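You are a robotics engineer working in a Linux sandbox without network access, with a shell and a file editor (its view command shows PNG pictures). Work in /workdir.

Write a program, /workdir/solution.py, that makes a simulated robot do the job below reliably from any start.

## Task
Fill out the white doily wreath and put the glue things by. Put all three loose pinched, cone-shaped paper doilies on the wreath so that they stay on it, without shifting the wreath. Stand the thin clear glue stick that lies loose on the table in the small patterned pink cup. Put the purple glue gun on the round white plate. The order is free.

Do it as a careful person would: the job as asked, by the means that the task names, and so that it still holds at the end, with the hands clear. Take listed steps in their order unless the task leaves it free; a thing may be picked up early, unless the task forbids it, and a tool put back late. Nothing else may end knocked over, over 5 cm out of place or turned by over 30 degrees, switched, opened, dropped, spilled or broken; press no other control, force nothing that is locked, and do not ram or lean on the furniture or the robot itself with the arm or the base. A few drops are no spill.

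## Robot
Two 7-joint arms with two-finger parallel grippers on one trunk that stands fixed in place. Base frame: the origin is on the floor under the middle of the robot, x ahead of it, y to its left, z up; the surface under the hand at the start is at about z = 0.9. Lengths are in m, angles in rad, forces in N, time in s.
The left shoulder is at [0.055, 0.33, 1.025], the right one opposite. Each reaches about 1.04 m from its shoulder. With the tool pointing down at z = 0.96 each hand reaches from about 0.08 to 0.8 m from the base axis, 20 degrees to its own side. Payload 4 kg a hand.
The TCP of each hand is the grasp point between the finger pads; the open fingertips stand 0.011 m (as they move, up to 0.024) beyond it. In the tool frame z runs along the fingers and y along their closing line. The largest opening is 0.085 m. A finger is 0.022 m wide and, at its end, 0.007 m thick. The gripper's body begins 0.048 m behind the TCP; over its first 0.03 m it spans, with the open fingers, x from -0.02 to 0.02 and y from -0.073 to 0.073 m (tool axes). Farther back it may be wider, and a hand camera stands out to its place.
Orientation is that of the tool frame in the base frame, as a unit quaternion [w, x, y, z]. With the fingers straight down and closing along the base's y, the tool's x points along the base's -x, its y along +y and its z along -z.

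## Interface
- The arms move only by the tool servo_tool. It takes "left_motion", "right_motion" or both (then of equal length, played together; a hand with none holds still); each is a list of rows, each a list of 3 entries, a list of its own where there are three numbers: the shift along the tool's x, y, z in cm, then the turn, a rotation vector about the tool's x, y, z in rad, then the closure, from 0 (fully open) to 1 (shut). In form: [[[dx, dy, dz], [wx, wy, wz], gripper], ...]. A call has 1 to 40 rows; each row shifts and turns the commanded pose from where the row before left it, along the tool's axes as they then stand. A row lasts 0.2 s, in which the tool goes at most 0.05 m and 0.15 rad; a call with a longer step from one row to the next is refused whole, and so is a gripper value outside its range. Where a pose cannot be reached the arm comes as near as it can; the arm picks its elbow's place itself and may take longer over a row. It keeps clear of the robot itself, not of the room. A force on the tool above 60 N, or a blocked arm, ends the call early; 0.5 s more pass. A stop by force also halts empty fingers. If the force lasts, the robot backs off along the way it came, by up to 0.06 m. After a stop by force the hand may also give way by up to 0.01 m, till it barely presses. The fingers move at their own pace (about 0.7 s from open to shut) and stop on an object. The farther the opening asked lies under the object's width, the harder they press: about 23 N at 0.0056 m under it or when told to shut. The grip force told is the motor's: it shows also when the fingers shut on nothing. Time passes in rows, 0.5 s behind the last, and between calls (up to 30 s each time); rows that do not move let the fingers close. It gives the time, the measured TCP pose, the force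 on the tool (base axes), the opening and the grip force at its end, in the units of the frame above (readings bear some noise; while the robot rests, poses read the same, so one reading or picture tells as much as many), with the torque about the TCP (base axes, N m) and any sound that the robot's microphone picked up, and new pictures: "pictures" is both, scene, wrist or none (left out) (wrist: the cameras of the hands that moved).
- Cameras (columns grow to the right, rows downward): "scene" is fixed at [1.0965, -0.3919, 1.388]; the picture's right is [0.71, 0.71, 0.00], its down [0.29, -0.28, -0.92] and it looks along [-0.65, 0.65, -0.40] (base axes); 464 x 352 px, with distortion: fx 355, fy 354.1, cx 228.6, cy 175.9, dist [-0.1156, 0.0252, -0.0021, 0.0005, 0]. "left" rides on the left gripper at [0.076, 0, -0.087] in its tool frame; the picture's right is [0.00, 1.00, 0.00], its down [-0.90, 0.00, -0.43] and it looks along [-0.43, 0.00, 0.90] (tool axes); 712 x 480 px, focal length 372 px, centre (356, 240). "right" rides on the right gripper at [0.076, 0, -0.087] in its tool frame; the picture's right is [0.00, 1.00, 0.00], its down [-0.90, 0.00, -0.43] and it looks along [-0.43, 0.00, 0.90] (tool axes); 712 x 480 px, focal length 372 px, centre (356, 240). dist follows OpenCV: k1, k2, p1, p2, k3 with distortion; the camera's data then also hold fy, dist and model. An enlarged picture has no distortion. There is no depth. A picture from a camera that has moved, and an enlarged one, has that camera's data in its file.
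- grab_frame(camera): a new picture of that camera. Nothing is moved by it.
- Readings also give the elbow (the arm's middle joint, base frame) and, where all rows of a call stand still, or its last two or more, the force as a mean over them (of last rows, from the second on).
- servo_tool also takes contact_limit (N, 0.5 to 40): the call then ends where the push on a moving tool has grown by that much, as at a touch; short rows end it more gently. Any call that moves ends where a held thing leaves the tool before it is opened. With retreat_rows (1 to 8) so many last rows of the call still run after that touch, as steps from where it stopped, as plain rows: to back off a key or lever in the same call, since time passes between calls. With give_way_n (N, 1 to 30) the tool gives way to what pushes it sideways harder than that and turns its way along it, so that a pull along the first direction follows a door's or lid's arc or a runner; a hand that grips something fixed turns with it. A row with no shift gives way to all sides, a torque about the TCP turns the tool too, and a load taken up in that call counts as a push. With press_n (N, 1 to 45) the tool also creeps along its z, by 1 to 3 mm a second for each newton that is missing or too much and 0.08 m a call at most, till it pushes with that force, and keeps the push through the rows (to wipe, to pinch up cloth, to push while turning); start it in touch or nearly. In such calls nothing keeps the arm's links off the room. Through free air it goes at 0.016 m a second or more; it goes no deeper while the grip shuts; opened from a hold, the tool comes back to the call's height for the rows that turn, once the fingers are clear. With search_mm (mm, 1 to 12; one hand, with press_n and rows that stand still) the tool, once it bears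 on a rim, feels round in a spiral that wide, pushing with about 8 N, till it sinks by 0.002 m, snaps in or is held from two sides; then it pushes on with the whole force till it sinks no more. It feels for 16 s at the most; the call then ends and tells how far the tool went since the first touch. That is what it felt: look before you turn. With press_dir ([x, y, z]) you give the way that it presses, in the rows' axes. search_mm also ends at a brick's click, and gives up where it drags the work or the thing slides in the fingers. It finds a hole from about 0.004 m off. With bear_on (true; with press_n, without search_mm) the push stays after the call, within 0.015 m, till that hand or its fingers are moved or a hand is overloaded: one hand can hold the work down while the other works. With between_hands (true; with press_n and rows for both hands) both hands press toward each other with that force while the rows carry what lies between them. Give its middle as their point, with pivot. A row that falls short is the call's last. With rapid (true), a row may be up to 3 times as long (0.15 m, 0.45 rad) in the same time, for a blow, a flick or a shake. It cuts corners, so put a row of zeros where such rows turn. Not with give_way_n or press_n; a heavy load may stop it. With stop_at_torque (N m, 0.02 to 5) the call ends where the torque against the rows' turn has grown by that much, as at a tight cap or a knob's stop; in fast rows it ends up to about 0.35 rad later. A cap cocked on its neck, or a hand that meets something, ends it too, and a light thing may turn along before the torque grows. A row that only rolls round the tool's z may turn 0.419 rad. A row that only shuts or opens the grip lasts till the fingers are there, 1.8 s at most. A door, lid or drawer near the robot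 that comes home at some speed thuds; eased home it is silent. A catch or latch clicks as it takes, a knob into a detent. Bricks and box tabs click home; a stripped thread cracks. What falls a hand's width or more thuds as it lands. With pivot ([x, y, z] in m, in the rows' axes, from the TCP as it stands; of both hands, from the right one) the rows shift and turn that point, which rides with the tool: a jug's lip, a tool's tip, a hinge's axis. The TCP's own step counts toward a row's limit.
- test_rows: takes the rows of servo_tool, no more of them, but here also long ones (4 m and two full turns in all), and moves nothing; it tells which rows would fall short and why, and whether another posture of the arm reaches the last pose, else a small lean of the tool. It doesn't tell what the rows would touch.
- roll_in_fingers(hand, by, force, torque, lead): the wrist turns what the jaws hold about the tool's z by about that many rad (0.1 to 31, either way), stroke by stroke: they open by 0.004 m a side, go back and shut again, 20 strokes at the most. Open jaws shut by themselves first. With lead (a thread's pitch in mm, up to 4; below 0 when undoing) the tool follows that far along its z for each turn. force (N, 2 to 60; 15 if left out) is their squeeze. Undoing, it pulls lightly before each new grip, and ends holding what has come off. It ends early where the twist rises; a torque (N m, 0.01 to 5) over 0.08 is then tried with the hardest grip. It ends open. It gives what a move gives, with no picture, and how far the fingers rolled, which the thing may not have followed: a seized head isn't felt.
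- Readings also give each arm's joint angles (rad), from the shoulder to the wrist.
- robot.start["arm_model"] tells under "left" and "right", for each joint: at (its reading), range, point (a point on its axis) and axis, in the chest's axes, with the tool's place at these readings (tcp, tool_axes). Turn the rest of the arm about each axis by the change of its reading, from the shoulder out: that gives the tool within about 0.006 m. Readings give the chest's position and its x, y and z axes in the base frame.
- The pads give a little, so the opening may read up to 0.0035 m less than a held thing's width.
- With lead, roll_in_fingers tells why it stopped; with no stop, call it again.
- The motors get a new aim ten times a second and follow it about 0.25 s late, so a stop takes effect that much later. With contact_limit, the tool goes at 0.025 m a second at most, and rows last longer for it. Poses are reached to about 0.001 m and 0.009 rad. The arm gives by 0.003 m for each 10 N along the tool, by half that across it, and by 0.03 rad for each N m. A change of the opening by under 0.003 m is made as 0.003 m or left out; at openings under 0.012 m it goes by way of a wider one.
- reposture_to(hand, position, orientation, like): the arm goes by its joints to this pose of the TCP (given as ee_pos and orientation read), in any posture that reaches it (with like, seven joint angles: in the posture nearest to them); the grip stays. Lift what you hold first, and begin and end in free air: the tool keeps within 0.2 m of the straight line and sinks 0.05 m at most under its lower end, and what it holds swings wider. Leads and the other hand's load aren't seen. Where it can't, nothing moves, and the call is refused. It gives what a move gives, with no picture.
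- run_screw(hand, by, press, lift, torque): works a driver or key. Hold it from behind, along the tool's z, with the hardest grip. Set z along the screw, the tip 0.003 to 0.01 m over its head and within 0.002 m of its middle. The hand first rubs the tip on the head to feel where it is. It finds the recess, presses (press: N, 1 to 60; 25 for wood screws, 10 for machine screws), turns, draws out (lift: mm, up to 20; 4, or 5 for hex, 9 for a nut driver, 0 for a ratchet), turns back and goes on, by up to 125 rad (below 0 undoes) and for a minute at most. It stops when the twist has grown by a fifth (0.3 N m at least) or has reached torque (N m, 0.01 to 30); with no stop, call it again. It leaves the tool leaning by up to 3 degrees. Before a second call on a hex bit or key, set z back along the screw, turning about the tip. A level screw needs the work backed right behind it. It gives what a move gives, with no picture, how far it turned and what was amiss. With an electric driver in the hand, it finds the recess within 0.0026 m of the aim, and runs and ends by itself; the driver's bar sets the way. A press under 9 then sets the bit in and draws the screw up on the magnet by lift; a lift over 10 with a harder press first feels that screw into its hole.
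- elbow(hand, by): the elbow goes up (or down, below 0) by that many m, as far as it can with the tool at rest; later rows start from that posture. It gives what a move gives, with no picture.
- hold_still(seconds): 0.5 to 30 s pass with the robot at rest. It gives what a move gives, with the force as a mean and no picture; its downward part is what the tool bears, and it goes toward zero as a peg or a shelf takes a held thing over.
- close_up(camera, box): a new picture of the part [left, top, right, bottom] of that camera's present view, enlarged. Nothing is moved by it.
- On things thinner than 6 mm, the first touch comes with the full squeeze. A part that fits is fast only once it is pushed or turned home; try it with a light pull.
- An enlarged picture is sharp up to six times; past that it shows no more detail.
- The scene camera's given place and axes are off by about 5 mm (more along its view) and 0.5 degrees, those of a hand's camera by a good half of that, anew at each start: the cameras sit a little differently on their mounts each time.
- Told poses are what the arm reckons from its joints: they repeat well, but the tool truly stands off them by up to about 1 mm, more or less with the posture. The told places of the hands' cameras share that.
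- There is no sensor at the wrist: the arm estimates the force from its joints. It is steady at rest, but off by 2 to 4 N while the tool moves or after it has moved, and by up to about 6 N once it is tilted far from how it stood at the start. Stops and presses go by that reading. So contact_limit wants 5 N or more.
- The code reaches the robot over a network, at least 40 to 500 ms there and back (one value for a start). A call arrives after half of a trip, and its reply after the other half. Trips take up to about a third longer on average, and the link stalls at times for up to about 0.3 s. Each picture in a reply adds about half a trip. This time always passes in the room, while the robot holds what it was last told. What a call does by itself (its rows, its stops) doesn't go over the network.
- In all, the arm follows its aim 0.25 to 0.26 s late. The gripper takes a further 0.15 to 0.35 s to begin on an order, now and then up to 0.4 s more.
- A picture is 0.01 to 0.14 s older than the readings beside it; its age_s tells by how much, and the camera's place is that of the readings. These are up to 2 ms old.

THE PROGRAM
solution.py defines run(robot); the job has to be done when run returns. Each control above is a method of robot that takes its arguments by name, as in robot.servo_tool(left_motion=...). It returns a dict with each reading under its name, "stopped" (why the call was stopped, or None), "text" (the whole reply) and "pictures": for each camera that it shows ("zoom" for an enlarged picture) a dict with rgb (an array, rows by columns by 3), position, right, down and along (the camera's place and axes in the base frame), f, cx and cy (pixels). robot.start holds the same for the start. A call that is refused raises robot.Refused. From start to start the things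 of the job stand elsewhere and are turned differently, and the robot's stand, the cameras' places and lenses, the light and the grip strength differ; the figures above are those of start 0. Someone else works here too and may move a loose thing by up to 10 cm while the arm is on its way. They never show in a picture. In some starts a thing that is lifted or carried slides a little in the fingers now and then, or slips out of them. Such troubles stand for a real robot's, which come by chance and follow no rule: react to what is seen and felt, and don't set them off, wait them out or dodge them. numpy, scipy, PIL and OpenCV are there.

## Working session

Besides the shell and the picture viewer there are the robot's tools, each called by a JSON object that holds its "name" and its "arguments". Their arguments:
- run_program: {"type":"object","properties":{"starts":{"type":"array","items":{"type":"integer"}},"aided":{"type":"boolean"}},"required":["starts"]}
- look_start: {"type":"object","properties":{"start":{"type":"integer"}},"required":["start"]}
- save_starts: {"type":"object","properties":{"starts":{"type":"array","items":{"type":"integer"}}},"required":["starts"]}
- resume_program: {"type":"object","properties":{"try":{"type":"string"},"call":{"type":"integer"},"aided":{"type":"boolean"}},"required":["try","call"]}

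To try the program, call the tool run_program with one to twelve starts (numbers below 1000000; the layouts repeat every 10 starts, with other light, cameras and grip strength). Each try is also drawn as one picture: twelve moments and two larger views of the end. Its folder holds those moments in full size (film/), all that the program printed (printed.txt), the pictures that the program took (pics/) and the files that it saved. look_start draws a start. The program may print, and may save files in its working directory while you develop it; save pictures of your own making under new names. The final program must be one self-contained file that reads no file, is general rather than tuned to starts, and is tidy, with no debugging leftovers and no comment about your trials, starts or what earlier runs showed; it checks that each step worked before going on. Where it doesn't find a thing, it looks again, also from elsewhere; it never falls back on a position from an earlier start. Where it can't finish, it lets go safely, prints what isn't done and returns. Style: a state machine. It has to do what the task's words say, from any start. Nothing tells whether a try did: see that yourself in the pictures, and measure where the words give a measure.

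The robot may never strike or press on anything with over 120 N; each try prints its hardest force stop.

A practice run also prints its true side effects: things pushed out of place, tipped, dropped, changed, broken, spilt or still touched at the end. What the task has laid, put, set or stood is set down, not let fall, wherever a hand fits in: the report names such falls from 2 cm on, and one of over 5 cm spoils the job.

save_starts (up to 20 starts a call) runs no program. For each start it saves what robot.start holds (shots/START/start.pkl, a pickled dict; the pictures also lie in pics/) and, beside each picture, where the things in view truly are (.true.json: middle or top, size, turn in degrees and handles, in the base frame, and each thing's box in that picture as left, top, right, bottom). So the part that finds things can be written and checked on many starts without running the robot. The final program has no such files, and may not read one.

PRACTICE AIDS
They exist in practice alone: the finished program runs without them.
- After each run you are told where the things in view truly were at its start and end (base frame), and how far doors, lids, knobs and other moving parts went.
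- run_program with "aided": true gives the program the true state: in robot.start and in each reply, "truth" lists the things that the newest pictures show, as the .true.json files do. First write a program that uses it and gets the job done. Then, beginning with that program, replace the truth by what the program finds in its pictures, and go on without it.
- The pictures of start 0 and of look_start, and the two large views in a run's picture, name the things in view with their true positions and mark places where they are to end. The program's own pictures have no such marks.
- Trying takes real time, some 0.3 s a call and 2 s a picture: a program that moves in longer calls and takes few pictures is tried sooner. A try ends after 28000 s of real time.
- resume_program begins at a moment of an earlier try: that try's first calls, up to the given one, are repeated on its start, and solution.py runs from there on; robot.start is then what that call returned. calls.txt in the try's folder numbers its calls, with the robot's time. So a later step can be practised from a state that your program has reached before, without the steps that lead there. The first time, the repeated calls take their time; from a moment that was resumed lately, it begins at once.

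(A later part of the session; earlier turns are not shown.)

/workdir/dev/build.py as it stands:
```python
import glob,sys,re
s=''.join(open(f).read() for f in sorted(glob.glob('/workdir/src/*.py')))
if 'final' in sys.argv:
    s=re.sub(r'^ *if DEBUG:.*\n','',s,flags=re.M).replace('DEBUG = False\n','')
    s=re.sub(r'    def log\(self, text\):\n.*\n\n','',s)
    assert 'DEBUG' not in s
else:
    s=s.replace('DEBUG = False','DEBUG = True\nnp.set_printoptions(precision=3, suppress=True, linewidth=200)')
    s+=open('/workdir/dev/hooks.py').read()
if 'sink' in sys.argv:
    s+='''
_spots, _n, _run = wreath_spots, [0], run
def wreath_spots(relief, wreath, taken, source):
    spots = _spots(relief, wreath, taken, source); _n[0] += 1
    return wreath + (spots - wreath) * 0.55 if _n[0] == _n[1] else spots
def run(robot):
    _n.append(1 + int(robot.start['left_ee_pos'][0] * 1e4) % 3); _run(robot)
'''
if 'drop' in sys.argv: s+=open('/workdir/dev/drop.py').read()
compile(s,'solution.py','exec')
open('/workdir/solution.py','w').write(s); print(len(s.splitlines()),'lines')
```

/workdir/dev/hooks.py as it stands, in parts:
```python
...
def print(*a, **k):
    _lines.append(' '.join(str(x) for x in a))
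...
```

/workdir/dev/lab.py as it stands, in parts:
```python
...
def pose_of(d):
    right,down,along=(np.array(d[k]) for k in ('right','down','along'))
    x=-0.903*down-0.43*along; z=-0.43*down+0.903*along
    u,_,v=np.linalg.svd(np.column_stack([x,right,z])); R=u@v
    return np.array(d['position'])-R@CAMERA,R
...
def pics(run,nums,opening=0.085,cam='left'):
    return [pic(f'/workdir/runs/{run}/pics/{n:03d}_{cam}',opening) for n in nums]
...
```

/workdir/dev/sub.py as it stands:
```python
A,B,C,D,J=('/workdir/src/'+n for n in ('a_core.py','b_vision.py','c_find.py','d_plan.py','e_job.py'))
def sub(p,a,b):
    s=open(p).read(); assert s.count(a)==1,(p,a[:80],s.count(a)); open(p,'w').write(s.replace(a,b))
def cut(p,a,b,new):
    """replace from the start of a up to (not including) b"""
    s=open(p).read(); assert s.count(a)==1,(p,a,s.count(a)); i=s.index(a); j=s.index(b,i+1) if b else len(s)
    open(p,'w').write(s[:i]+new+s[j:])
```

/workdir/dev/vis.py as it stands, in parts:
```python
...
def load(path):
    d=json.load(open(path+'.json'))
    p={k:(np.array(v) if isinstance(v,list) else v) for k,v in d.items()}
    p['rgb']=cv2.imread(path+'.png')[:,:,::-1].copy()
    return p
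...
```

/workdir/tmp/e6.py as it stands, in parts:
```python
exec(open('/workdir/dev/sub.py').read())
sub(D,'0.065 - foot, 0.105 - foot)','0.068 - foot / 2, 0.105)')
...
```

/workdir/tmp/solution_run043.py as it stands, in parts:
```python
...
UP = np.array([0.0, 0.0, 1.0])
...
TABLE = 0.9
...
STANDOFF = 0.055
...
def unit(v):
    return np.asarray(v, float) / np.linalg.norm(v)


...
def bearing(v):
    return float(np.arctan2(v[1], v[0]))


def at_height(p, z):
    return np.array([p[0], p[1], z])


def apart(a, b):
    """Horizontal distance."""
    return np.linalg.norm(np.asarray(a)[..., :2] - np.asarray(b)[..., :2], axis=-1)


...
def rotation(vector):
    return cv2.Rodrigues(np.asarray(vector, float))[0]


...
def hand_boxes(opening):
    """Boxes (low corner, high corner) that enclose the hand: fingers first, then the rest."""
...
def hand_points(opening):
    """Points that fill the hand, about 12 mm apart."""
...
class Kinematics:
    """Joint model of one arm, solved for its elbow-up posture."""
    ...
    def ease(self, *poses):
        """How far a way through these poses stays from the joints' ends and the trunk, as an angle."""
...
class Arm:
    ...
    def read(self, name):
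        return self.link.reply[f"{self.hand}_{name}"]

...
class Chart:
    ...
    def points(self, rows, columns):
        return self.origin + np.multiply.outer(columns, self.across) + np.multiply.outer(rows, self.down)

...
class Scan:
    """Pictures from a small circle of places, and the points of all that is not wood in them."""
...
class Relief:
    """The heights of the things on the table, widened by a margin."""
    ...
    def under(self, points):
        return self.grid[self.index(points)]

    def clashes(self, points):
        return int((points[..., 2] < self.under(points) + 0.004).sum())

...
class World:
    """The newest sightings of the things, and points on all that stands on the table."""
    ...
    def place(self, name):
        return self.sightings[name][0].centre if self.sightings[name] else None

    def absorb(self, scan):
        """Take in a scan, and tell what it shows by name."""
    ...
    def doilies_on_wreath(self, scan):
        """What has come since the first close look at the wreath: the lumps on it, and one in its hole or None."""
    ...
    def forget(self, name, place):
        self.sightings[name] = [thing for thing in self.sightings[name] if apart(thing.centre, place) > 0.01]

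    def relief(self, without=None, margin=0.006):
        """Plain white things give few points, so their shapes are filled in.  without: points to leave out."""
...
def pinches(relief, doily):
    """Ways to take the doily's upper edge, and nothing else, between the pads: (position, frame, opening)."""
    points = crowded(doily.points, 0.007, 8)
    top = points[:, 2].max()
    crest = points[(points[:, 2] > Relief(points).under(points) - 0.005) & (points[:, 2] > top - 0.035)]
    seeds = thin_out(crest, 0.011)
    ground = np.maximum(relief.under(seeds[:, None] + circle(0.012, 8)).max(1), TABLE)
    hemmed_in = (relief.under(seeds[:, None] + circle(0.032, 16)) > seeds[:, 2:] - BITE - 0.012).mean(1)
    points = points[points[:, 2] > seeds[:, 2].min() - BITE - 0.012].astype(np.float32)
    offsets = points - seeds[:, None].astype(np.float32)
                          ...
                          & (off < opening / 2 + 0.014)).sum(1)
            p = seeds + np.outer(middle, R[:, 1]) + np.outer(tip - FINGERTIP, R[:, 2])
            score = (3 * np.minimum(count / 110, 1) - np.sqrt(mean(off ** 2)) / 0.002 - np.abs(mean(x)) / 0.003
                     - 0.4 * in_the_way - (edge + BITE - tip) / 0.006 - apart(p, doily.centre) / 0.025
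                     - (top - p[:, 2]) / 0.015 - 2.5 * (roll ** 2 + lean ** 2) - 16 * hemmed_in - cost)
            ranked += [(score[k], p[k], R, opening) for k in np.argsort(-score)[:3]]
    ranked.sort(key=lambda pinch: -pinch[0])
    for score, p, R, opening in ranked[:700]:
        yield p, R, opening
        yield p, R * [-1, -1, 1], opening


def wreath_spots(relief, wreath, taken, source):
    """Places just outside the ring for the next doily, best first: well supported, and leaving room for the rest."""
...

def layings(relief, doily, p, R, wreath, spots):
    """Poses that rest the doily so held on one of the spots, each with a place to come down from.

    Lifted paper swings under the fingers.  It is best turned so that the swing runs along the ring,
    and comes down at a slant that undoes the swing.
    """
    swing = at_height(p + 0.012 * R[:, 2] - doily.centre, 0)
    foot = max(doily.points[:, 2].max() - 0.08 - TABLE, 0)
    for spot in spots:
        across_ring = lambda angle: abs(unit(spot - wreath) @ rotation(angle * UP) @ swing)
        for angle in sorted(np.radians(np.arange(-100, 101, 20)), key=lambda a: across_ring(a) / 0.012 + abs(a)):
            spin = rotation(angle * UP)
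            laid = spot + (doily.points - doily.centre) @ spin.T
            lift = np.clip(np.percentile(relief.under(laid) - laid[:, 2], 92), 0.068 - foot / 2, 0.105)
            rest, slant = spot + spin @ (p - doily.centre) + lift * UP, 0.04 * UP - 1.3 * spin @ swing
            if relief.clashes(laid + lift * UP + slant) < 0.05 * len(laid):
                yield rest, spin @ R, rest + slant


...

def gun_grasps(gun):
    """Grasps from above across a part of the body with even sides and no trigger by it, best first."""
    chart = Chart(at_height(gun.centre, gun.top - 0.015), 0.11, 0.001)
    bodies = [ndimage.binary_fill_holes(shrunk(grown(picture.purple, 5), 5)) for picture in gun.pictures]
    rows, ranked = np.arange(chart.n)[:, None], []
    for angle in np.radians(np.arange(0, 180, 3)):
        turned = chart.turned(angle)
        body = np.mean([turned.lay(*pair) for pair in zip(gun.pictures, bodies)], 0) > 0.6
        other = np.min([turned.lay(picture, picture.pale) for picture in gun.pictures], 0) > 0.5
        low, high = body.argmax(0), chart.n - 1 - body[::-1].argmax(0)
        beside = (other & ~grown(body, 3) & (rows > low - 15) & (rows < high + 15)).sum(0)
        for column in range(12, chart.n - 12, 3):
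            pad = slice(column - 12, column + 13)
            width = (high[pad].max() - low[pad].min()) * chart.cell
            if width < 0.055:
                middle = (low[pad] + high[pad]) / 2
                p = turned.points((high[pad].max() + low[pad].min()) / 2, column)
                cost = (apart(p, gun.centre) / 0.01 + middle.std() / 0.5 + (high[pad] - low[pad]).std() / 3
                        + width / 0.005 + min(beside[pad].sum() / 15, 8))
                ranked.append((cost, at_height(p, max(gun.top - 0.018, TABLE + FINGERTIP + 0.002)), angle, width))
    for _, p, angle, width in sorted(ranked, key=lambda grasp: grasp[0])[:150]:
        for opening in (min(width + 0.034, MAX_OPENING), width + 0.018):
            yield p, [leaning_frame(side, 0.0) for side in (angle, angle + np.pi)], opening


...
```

```bash
cd /workdir && ls runs/*/log.txt | cut -d/ -f2 | cut -c1-3 | uniq -c | tr '\n' ' '; echo; grep -H '   plan' runs/01[0-8]_*/log.txt | grep across | sed -E 's/\[ +/[/g; s/runs.//; s/.log.txt: +plan//' | sed -E 's/^([^ ]*) (\[[^]]*\]) (\[[^]]*\]).*(score.*)/\1 \2 \3 \4/' | tail -60; ls dev tmp/*.py | tr '\n' ' '
```

```text
      3 007       1 008       3 009       6 010       8 011       6 012      10 013       8 014      10 016       1 017      10 018 
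016_start13 [0.638 0.099 0.9  ] [0.644 0.091 0.97 ] score -1.0 az 90 lift 0.095 turn 20 across 0.007
016_start13 [0.602 -0.001  0.9  ] [0.593 -0.003  0.964] score 1.1 az 140 lift 0.086 turn 0 across 0.003
016_start13 [0.759 0.101 0.9  ] [0.775 0.112 0.967] score -2.2 az -140 lift 0.086 turn -60 across 0.003
016_start14 [0.59  0.099 0.9  ] [0.593 0.089 0.97 ] score -0.9 az 80 lift 0.089 turn 0 across 0.010
016_start14 [0.554 -0.002  0.9  ] [0.544 -0.004  0.965] score 1.0 az 130 lift 0.092 turn 0 across 0.003
016_start14 [0.711 0.104 0.9  ] [0.727 0.109 0.986] score -3.3 az -140 lift 0.091 turn -60 across 0.000
016_start15 [0.688 0.15  0.9  ] [0.659 0.125 0.953] score -2.0 az 140 lift 0.100 turn 0 across 0.006
016_start15 [0.652 0.049 0.9  ] [0.642 0.05  0.963] score 1.0 az 90 lift 0.095 turn 0 across 0.004
016_start15 [0.736 0.167 0.9  ] [0.702 0.136 0.938] score -2.1 az 140 lift 0.100 turn 0 across 0.006
016_start15 [0.809 0.152 0.9  ] [0.834 0.151 0.966] score -1.8 az -140 lift 0.081 turn -40 across 0.001
016_start16 [0.639 0.049 0.9  ] [0.61  0.028 0.964] score -1.9 az 90 lift 0.089 turn 100 across 0.025
016_start16 [0.603 -0.052  0.9  ] [0.596 -0.054  0.963] score 1.1 az 130 lift 0.087 turn 0 across 0.003
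016_start16 [0.761 0.051 0.9  ] [0.789 0.046 0.971] score -2.4 az -140 lift 0.083 turn -40 across 0.004
016_start18 [0.638 0.05  0.9  ] [0.608 0.028 0.948] score -1.9 az 90 lift 0.102 turn -40 across 0.000
016_start18 [0.604 -0.051  0.9  ] [0.594 -0.052  0.964] score 1.0 az 140 lift 0.086 turn 0 across 0.005
016_start18 [0.761 0.054 0.9  ] [0.786 0.048 0.967] score -2.2 az -140 lift 0.080 turn -20 across 0.007
016_start33 [0.639 0.099 0.9  ] [0.643 0.092 0.968] score -1.3 az 90 lift 0.093 turn 0 across 0.007
016_start33 [0.604 -0.002  0.9  ] [0.597 -0.005  0.962] score 1.2 az 130 lift 0.091 turn 0 across 0.001
016_start33 [0.761 0.102 0.9  ] [0.783 0.105 0.975] score -2.1 az -140 lift 0.081 turn -40 across 0.003
016_start35 [0.654 0.049 0.9  ] [0.643 0.051 0.963] score 0.9 az 90 lift 0.095 turn 0 across 0.005
016_start35 [0.69  0.149 0.9  ] [0.663 0.123 0.955] score -1.7 az 140 lift 0.103 turn 0 across 0.001
016_start35 [0.811 0.153 0.9  ] [0.775 0.162 0.949] score -2.9 az -140 lift 0.084 turn -40 across 0.001
016_start9 [0.653 0.049 0.9  ] [0.644 0.05  0.962] score 0.9 az 90 lift 0.095 turn 0 across 0.004
016_start9 [0.689 0.149 0.9  ] [0.657 0.124 0.952] score -0.8 az 140 lift 0.100 turn 20 across 0.003
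016_start9 [0.71  0.157 0.9  ] [0.708 0.15  0.972] score 0.3 az 140 lift 0.097 turn 20 across 0.011
016_start9 [0.811 0.152 0.9  ] [0.831 0.15  0.975] score -2.3 az -140 lift 0.083 turn -40 across 0.002
017_start14 [0.59  0.099 0.9  ] [0.594 0.091 0.973] score -0.5 az 90 lift 0.097 turn 0 across 0.010
017_start14 [0.554 -0.002  0.9  ] [0.544 -0.003  0.965] score 0.9 az 140 lift 0.087 turn 0 across 0.004
017_start14 [0.71  0.103 0.9  ] [0.726 0.108 0.986] score -2.6 az -140 lift 0.086 turn -60 across 0.001
018_start36 [0.64  0.048 0.9  ] [0.642 0.039 0.971] score -1.1 az 80 lift 0.095 turn 0 across 0.009
018_start36 [0.603 -0.051  0.9  ] [0.595 -0.053  0.963] score 1.1 az 130 lift 0.095 turn 0 across 0.002
018_start37 [0.64  0.149 0.9  ] [0.643 0.139 0.969] score -2.1 az 90 lift 0.095 turn 60 across 0.003
018_start37 [0.604 0.048 0.9  ] [0.596 0.046 0.963] score 1.1 az 140 lift 0.086 turn 0 across 0.002
018_start37 [0.761 0.152 0.9  ] [0.785 0.155 0.973] score -1.2 az -140 lift 0.079 turn -40 across 0.003
018_start38 [0.638 0.048 0.9  ] [0.608 0.024 0.957] score -2.0 az 90 lift 0.099 turn -40 across 0.000
018_start38 [0.66  0.053 0.9  ] [0.632 0.076 0.952] score -1.5 az 90 lift 0.090 turn 40 across 0.002
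018_start38 [0.603 -0.053  0.9  ] [0.594 -0.055  0.964] score 1.1 az 130 lift 0.093 turn 0 across 0.003
018_start38 [0.76  0.052 0.9  ] [0.787 0.046 0.965] score -2.4 az -140 lift 0.079 turn -20 across 0.007
018_start39 [0.69  0.149 0.9  ] [0.696 0.143 0.97 ] score -1.5 az 90 lift 0.094 turn 0 across 0.007
018_start39 [0.654 0.05  0.9  ] [0.644 0.051 0.962] score 1.0 az 150 lift 0.078 turn 20 across 0.005
018_start39 [0.811 0.153 0.9  ] [0.832 0.157 0.976] score -3.2 az -140 lift 0.078 turn 20 across 0.024
018_start40 [0.59  0.049 0.9  ] [0.597 0.041 0.97 ] score -1.2 az 90 lift 0.096 turn 0 across 0.010
018_start40 [0.554 -0.052  0.9  ] [0.548 -0.059  0.962] score 0.9 az 150 lift 0.087 turn 20 across 0.003
018_start40 [0.711 0.053 0.9  ] [0.738 0.055 0.973] score -1.1 az -140 lift 0.082 turn -40 across 0.002
018_start41 [0.587 0.049 0.9  ] [0.591 0.04  0.97 ] score -1.8 az 90 lift 0.095 turn 0 across 0.011
018_start41 [0.551 -0.052  0.9  ] [0.545 -0.057  0.964] score 1.0 az 140 lift 0.084 turn 0 across 0.001
018_start41 [0.709 0.051 0.9  ] [0.74  0.045 0.965] score -1.4 az -140 lift 0.083 turn -20 across 0.007
018_start42 [0.689 0.099 0.9  ] [0.697 0.092 0.969] score -2.2 az 90 lift 0.094 turn 20 across 0.003
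018_start42 [0.811 0.102 0.9  ] [0.77  0.105 0.95 ] score -3.4 az 140 lift 0.092 turn 0 across 0.028
018_start42 [0.654 -0.001  0.9  ] [0.645 -0.003  0.963] score 1.0 az -140 lift 0.076 turn 0 across 0.002
018_start43 [0.639 0.1   0.9  ] [0.643 0.091 0.969] score -1.7 az 90 lift 0.096 turn 0 across 0.009
018_start43 [0.604 -0.002  0.9  ] [0.597 -0.005  0.963] score 1.2 az 130 lift 0.094 turn 0 across 0.001
018_start43 [0.761 0.103 0.9  ] [0.782 0.098 0.978] score -2.1 az -140 lift 0.080 turn -40 across 0.000
018_start44 [0.588 0.099 0.9  ] [0.596 0.093 0.973] score -1.3 az 80 lift 0.087 turn 0 across 0.007
018_start44 [0.552 -0.001  0.9  ] [0.544 -0.004  0.964] score 1.0 az 140 lift 0.091 turn 0 across 0.002
018_start44 [0.709 0.103 0.9  ] [0.73  0.105 0.99 ] score -2.9 az -140 lift 0.089 turn -40 across 0.004
018_start45 [0.655 0.048 0.9  ] [0.647 0.047 0.963] score 0.9 az 90 lift 0.094 turn 0 across 0.003
018_start45 [0.69  0.149 0.9  ] [0.662 0.123 0.958] score -1.2 az 140 lift 0.101 turn 0 across 0.004
018_start45 [0.696 0.136 0.9  ] [0.687 0.131 0.967] score -1.0 az 140 lift 0.097 turn 0 across 0.001
018_start45 [0.812 0.153 0.9  ] [0.835 0.15  0.973] score -2.5 az -140 lift 0.080 turn -40 across 0.001
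tmp/b1.py tmp/b2.py tmp/b3.py tmp/b4.py tmp/b5.py tmp/diag_drag.py tmp/diag_ease.py tmp/diag_free.py tmp/diag_pass.py tmp/e1.py tmp/e10.py tmp/e11.py tmp/e2.py tmp/e3.py tmp/e4.py tmp/e5.py tmp/e6.py tmp/e7.py tmp/e8.py tmp/e9.py tmp/edit.py tmp/pinchtab.py tmp/solution_run015.py tmp/solution_run019.py tmp/solution_run020.py tmp/solution_run043.py tmp/t1.py tmp/t2.py tmp/t3.py tmp/t4.py tmp/t5.py tmp/t6.py tmp/t7.py tmp/t8.py tmp/u1.py tmp/u2.py tmp/u3.py tmp/u4.py tmp/u5.py tmp/u6.py tmp/u7.py tmp/u8.py tmp/v1.py tmp/v10.py tmp/v11.py tmp/v12.py tmp/v13.py tmp/v2.py tmp/v3.py tmp/v4.py tmp/v5.py tmp/v6.py tmp/v7.py tmp/v8.py tmp/v9.py tmp/w1.py tmp/w10.py tmp/w11.py tmp/w12.py tmp/w13.py tmp/w2.py tmp/w3.py tmp/w4.py tmp/w5.py tmp/w6.py tmp/w7.py tmp/w74.py tmp/w8.py tmp/w9.py tmp/wcache.py tmp/wstat.py tmp/wvar.py tmp/x1.py tmp/x2.py tmp/x3.py tmp/x4.py tmp/x5.py tmp/x6.py tmp/x7.py tmp/x8.py tmp/x9.py tmp/y1.py tmp/y2.py tmp/y3.py tmp/y4.py tmp/z1.py tmp/z2.py tmp/z3.py tmp/z4.py tmp/z5.py tmp/z6.py tmp/z7.py tmp/z8.py tmp/z9.py  dev: base.py brief.sh build.py drop.py e1.py e2.py ends.py fake.py hooks.py lab.py mont.py sub.py t.py vis.py 
```

```bash
cd /workdir && cat > tmp/plancache.py <<'E'
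exec(open('/workdir/dev/lab.py').read())
import multiprocessing as mp
cv2.setNumThreads(1)
def work(run):
    fs=sorted(glob.glob(f'/workdir/runs/{run}/pics/*_left.json'))
    ds=[json.load(open(f)) for f in fs]; P=np.array([d['position'] for d in ds]); N=[int(os.path.basename(f)[:3]) for f in fs]
    ps=[pose_of(d) for d in ds]; w=World(); out=[]; k=3+1; laid=[]; found=None
    ring=lambda n: k+n<=len(P) and all(abs(np.linalg.norm(P[k+i]-P[k+(i+1)%n])-0.04)<0.004 for i in range(n))
    while k<len(P)-1 and len(out)<3:
        n=6 if ring(6) else 3 if ring(3) else 0
        if n:
            s=Scan(pics(run,N[k:k+n])); found=w.absorb(s)
            if n==3 and P[k][2]>1.42 and found['wreath']: laid=w.doilies_on_wreath(s)[0]
            k+=n; continue
        (p0,R0),(p,R)=ps[k:k+2]
        if np.linalg.norm(p-p0-STANDOFF*R[:,2])<0.004 and found and found['doily']:
            doily=min(found['doily'],key=lambda d:apart(d.centre,p)); relief=w.relief(without=doily.points); W=w.place('wreath')
            out.append((relief.grid,doily,W,wreath_spots(relief,W,laid,doily.centre))); w.forget('doily',doily.centre); found=None
        k+=1
    pickle.dump(out,open(f'/workdir/tmp/pc_{run}.pkl','wb'))
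if __name__=='__main__':
    runs=[os.path.basename(d) for d in sorted(glob.glob('/workdir/runs/04[23]_*')+glob.glob('/workdir/runs/021_*'))]
    with mp.Pool(2) as p: p.map(work,runs,1)
E
time timeout 560 python3 tmp/plancache.py; ls tmp/pc_* | wc -l
python3 - <<'E'
import pickle,numpy as np
for s in (0,1,5,10,16):
    d=pickle.load(open(f'/workdir/shots/{s}/start.pkl','rb')); print(s,d['chest position'],np.round(d['arm_model']['left']['point'][1],3))
E
```

```text
25
0 [0.0001, -0.0, 1.0249] [0.055 0.33  0.   ]
1 [-0.0001, 0.0, 1.0248] [0.065 0.332 0.   ]
5 [-0.0001, 0.0001, 1.0248] [0.065 0.332 0.   ]
10 [-0.0001, -0.0, 1.0249] [0.062 0.335 0.   ]
16 [-0.0001, 0.0001, 1.0248] [0.065 0.33  0.   ]
real	4m56.827s
user	9m24.795s
sys	0m3.246s
```

```bash
cd /workdir && cat > tmp/edit.py <<'E'
exec(open('/workdir/dev/sub.py').read())
sub(D,'between the pads: (position, frame, opening)."""','between the pads: (position, frames, opening)."""')
sub(D,'''        yield p, R, opening
        yield p, R * [-1, -1, 1], opening
''','''        yield p, [R, R * [-1, -1, 1]], opening
''')
cut(D,'def layings(','def gun_grasps(','''def layings(relief, doily, p, fingers, wreath, spots):
    """Ways to rest the doily so held on one of the spots: (position, turn, place to come down from).

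    Lifted paper swings under the fingers, so it comes down at a slant that undoes the swing.  It is
    carried unturned where that will do, and else turned so that the swing runs along the ring.
    """
    swing = at_height(p + 0.012 * fingers - doily.centre, 0)
    foot = max(doily.points[:, 2].max() - 0.08 - TABLE, 0)
    across_ring = lambda spot, angle: abs(unit(spot - wreath) @ rotation(angle * UP) @ swing)
    angles = np.radians(np.arange(-100, 101, 20))
    ways = [(spot, 0.0) for spot in spots[:2] if across_ring(spot, 0.0) < 0.015]
    for spot in spots:
        ways += [(spot, angle) for angle in sorted(angles, key=lambda a: across_ring(spot, a) / 0.012 + abs(a))]
    for spot, angle in ways:
        spin = rotation(angle * UP)
        laid = spot + (doily.points - doily.centre) @ spin.T
        lift = np.clip(np.percentile(relief.under(laid) - laid[:, 2], 92), 0.068 - foot / 2, 0.105)
        rest, slant = spot + spin @ (p - doily.centre) + lift * UP, 0.04 * UP - 1.3 * spin @ swing
        if DEBUG: doily.spot, doily.angle, doily.across = spot, angle, across_ring(spot, angle)
        if relief.clashes(laid + lift * UP + slant) < 0.05 * len(laid):
            yield rest, spin, rest + slant


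def pinch_fits(model, relief, doily, p, R, opening):
    """Whether the open hand gets to that pose without touching the doily or anything else."""
    paper = (doily.points - p) @ R
    crushed = sum(((paper > lo - 0.003) & (paper < hi + 0.003)).all(1).sum() for lo, hi in hand_boxes(opening))
    return (crushed <= 6 and not relief.clashes(p + hand_points(opening) @ R.T)
            and model.ease((p, R), (p - STANDOFF * R[:, 2], R), (p + 0.14 * UP, R)) >= 0.12)


def plan_doily(model, relief, doily, wreath, spots):
    """A pinch, its opening, and a way to lay the doily so held; or None."""
    for p, frames, opening in pinches(relief, doily):
        frames = [R for R in frames if pinch_fits(model, relief, doily, p, R, opening)]
        if not frames:
            continue
        for p1, spin, above in layings(relief, doily, p, frames[0][:, 2], wreath, spots):
            for R in frames:
                R1 = spin @ R
                if (not relief.clashes(p1 + hand_points(opening) @ R1.T - 0.008 * UP) and
                        model.ease((p1, R1), (above + 0.03 * UP, R1), (p1 - 0.08 * R1[:, 2], R1), (p, R)) > 0.12):
                    return (p, R), opening, (p1, R1, above)
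    return None


''')
E
sleep 1; cat > tmp/plancmp.py <<'E'
exec(open('/workdir/dev/lab.py').read())
import multiprocessing as mp
cv2.setNumThreads(1)
OLD={}
for f in sorted(glob.glob('/workdir/tmp/src_run043/*.py')): exec(open(f).read(),OLD)
DEBUG=OLD['DEBUG']=True
def work(f):
    s=int(f.split('start')[1][:-4]); model=Kinematics(pickle.load(open(f'/workdir/shots/{s%10}/start.pkl','rb')),'left'); t=[os.path.basename(f)[3:-4]]
    for grid,doily,W,spots in pickle.load(open(f,'rb')):
        relief=Relief(np.zeros((0,3))); relief.grid=grid; u=[]
        for fn in (OLD['plan_doily'],plan_doily):
            pl=fn(model,relief,doily,W,spots)
            u.append('az%4.0f t%4.0f a%2.0f'%(np.degrees(bearing(doily.spot-W)),np.degrees(doily.angle),1000*doily.across) if pl else 'none')
        t.append(u[0]+(' -> '+u[1] if u[0]!=u[1] else ' '*20))
    return ' | '.join(t)
if __name__=='__main__':
    with mp.Pool(2) as p: print('\n'.join(p.map(work,sorted(glob.glob('/workdir/tmp/pc_*')),1)))
E
python3 tmp/edit.py && time python3 tmp/plancmp.py
```

```text
021_start66 | az  80 t  40 a 4 -> az 130 t   0 a13 | az 130 t   0 a 6                     | az-140 t -40 a 7                    
021_start67 | az  90 t   0 a 2                     | az 150 t  20 a 1 -> az 150 t   0 a12 | az-140 t -40 a 2                    
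021_start68 | az  80 t  40 a 3 -> az 130 t   0 a12 | az 130 t   0 a 3                     | az-140 t -40 a 6                    
021_start69 | az  80 t  40 a 2 -> az 130 t   0 a13 | az 150 t   0 a 4                     | az-150 t   0 a22 -> az-140 t  40 a24
021_start70 | az  90 t   0 a 3                     | az 140 t   0 a 2                     | az-140 t -40 a 1                    
021_start71 | az  80 t  20 a 1 -> az  80 t   0 a 5 | az 130 t   0 a 5                     | az-140 t -40 a 5                    
021_start72 | az  90 t   0 a 0                     | az 140 t   0 a 1                     | az-140 t -40 a 2                    
021_start73 | az  90 t  20 a10 -> az 140 t   0 a11 | az 140 t   0 a 1                     | az-140 t -40 a 1                    
021_start74 | az  80 t  40 a 0 -> az  80 t   0 a10 | az 140 t   0 a 1                     | az-140 t -40 a 3                    
021_start75 | az  90 t  60 a 1 -> az 140 t   0 a13 | az 140 t   0 a 6                     | az-140 t  60 a29 -> az-140 t 100 a20
021_start76 | az  90 t  20 a10 -> az 140 t   0 a12 | az  90 t   0 a 0                     | az 140 t  40 a 7                    
021_start78 | az  80 t  20 a 1 -> az  80 t   0 a 5 | az  90 t   0 a 4                     | az 130 t  40 a 8                    
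042_start74 | az  80 t  40 a 0 -> az  80 t   0 a 9 | az 130 t   0 a 0                     | az-140 t -40 a 1                    
042_start76 | az  90 t -40 a 2 -> az 140 t   0 a 5 | az 120 t   0 a 1                     | az-140 t -40 a 5                    
042_start78 | az  80 t  60 a 2 -> az 130 t   0 a13 | az 140 t   0 a 6                     | az-140 t -20 a 7                    
043_start77 | az  90 t  60 a 0 -> az 140 t   0 a12 | az 140 t   0 a 5                     | az-140 t -40 a 3                    
043_start79 | az  90 t   0 a 1                     | az 140 t   0 a15 -> az-140 t   0 a 2 | az-140 t -20 a15                    
043_start80 | az  90 t  40 a 3 -> az  90 t   0 a12 | az 140 t   0 a 2                     | az-140 t  40 a28                    
043_start81 | az  90 t  40 a 2 -> az 140 t   0 a13 | az 150 t   0 a 4                     | az-140 t -20 a 1 -> az-140 t   0 a 9
043_start82 | az  80 t   0 a 5                     | az  90 t   0 a 2                     | az-140 t -40 a 5                    
043_start83 | az  90 t   0 a 1                     | az 130 t   0 a10                     | az-140 t -40 a 0                    
043_start84 | az  80 t   0 a 8                     | az 150 t   0 a 3                     | az-140 t -40 a 0                    
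043_start85 | az  90 t  80 a 8 -> az 140 t   0 a12 | az  90 t  20 a 2 -> az-140 t   0 a 2 | az-140 t -40 a 4                    
043_start86 | az  80 t   0 a 3                     | az 130 t   0 a 1                     | az-140 t -40 a 0                    
043_start88 | az  90 t   0 a 5                     | az  90 t   0 a 1                     | az 140 t  40 a 6                    
real	0m15.394s
user	0m30.084s
sys	0m0.245s
```

```bash
cd /workdir && python3 dev/build.py final && awk 'length>120' solution.py | wc -l && python3 - <<'E'
import ast,re
s=open('/workdir/solution.py').read()
names=[n.name for n in ast.walk(ast.parse(s)) if isinstance(n,(ast.FunctionDef,ast.ClassDef))]+re.findall(r'\b[A-Z][A-Z_]{2,}\b',s)
print('unused:',[n for n in set(names) if len(re.findall(r'\b'+n+r'\b',s))<2])
E
```

```text
1572 lines
0
unused: ['BORDER_CONSTANT', 'MORPH_TOPHAT', 'MORPH_ELLIPSE']
```

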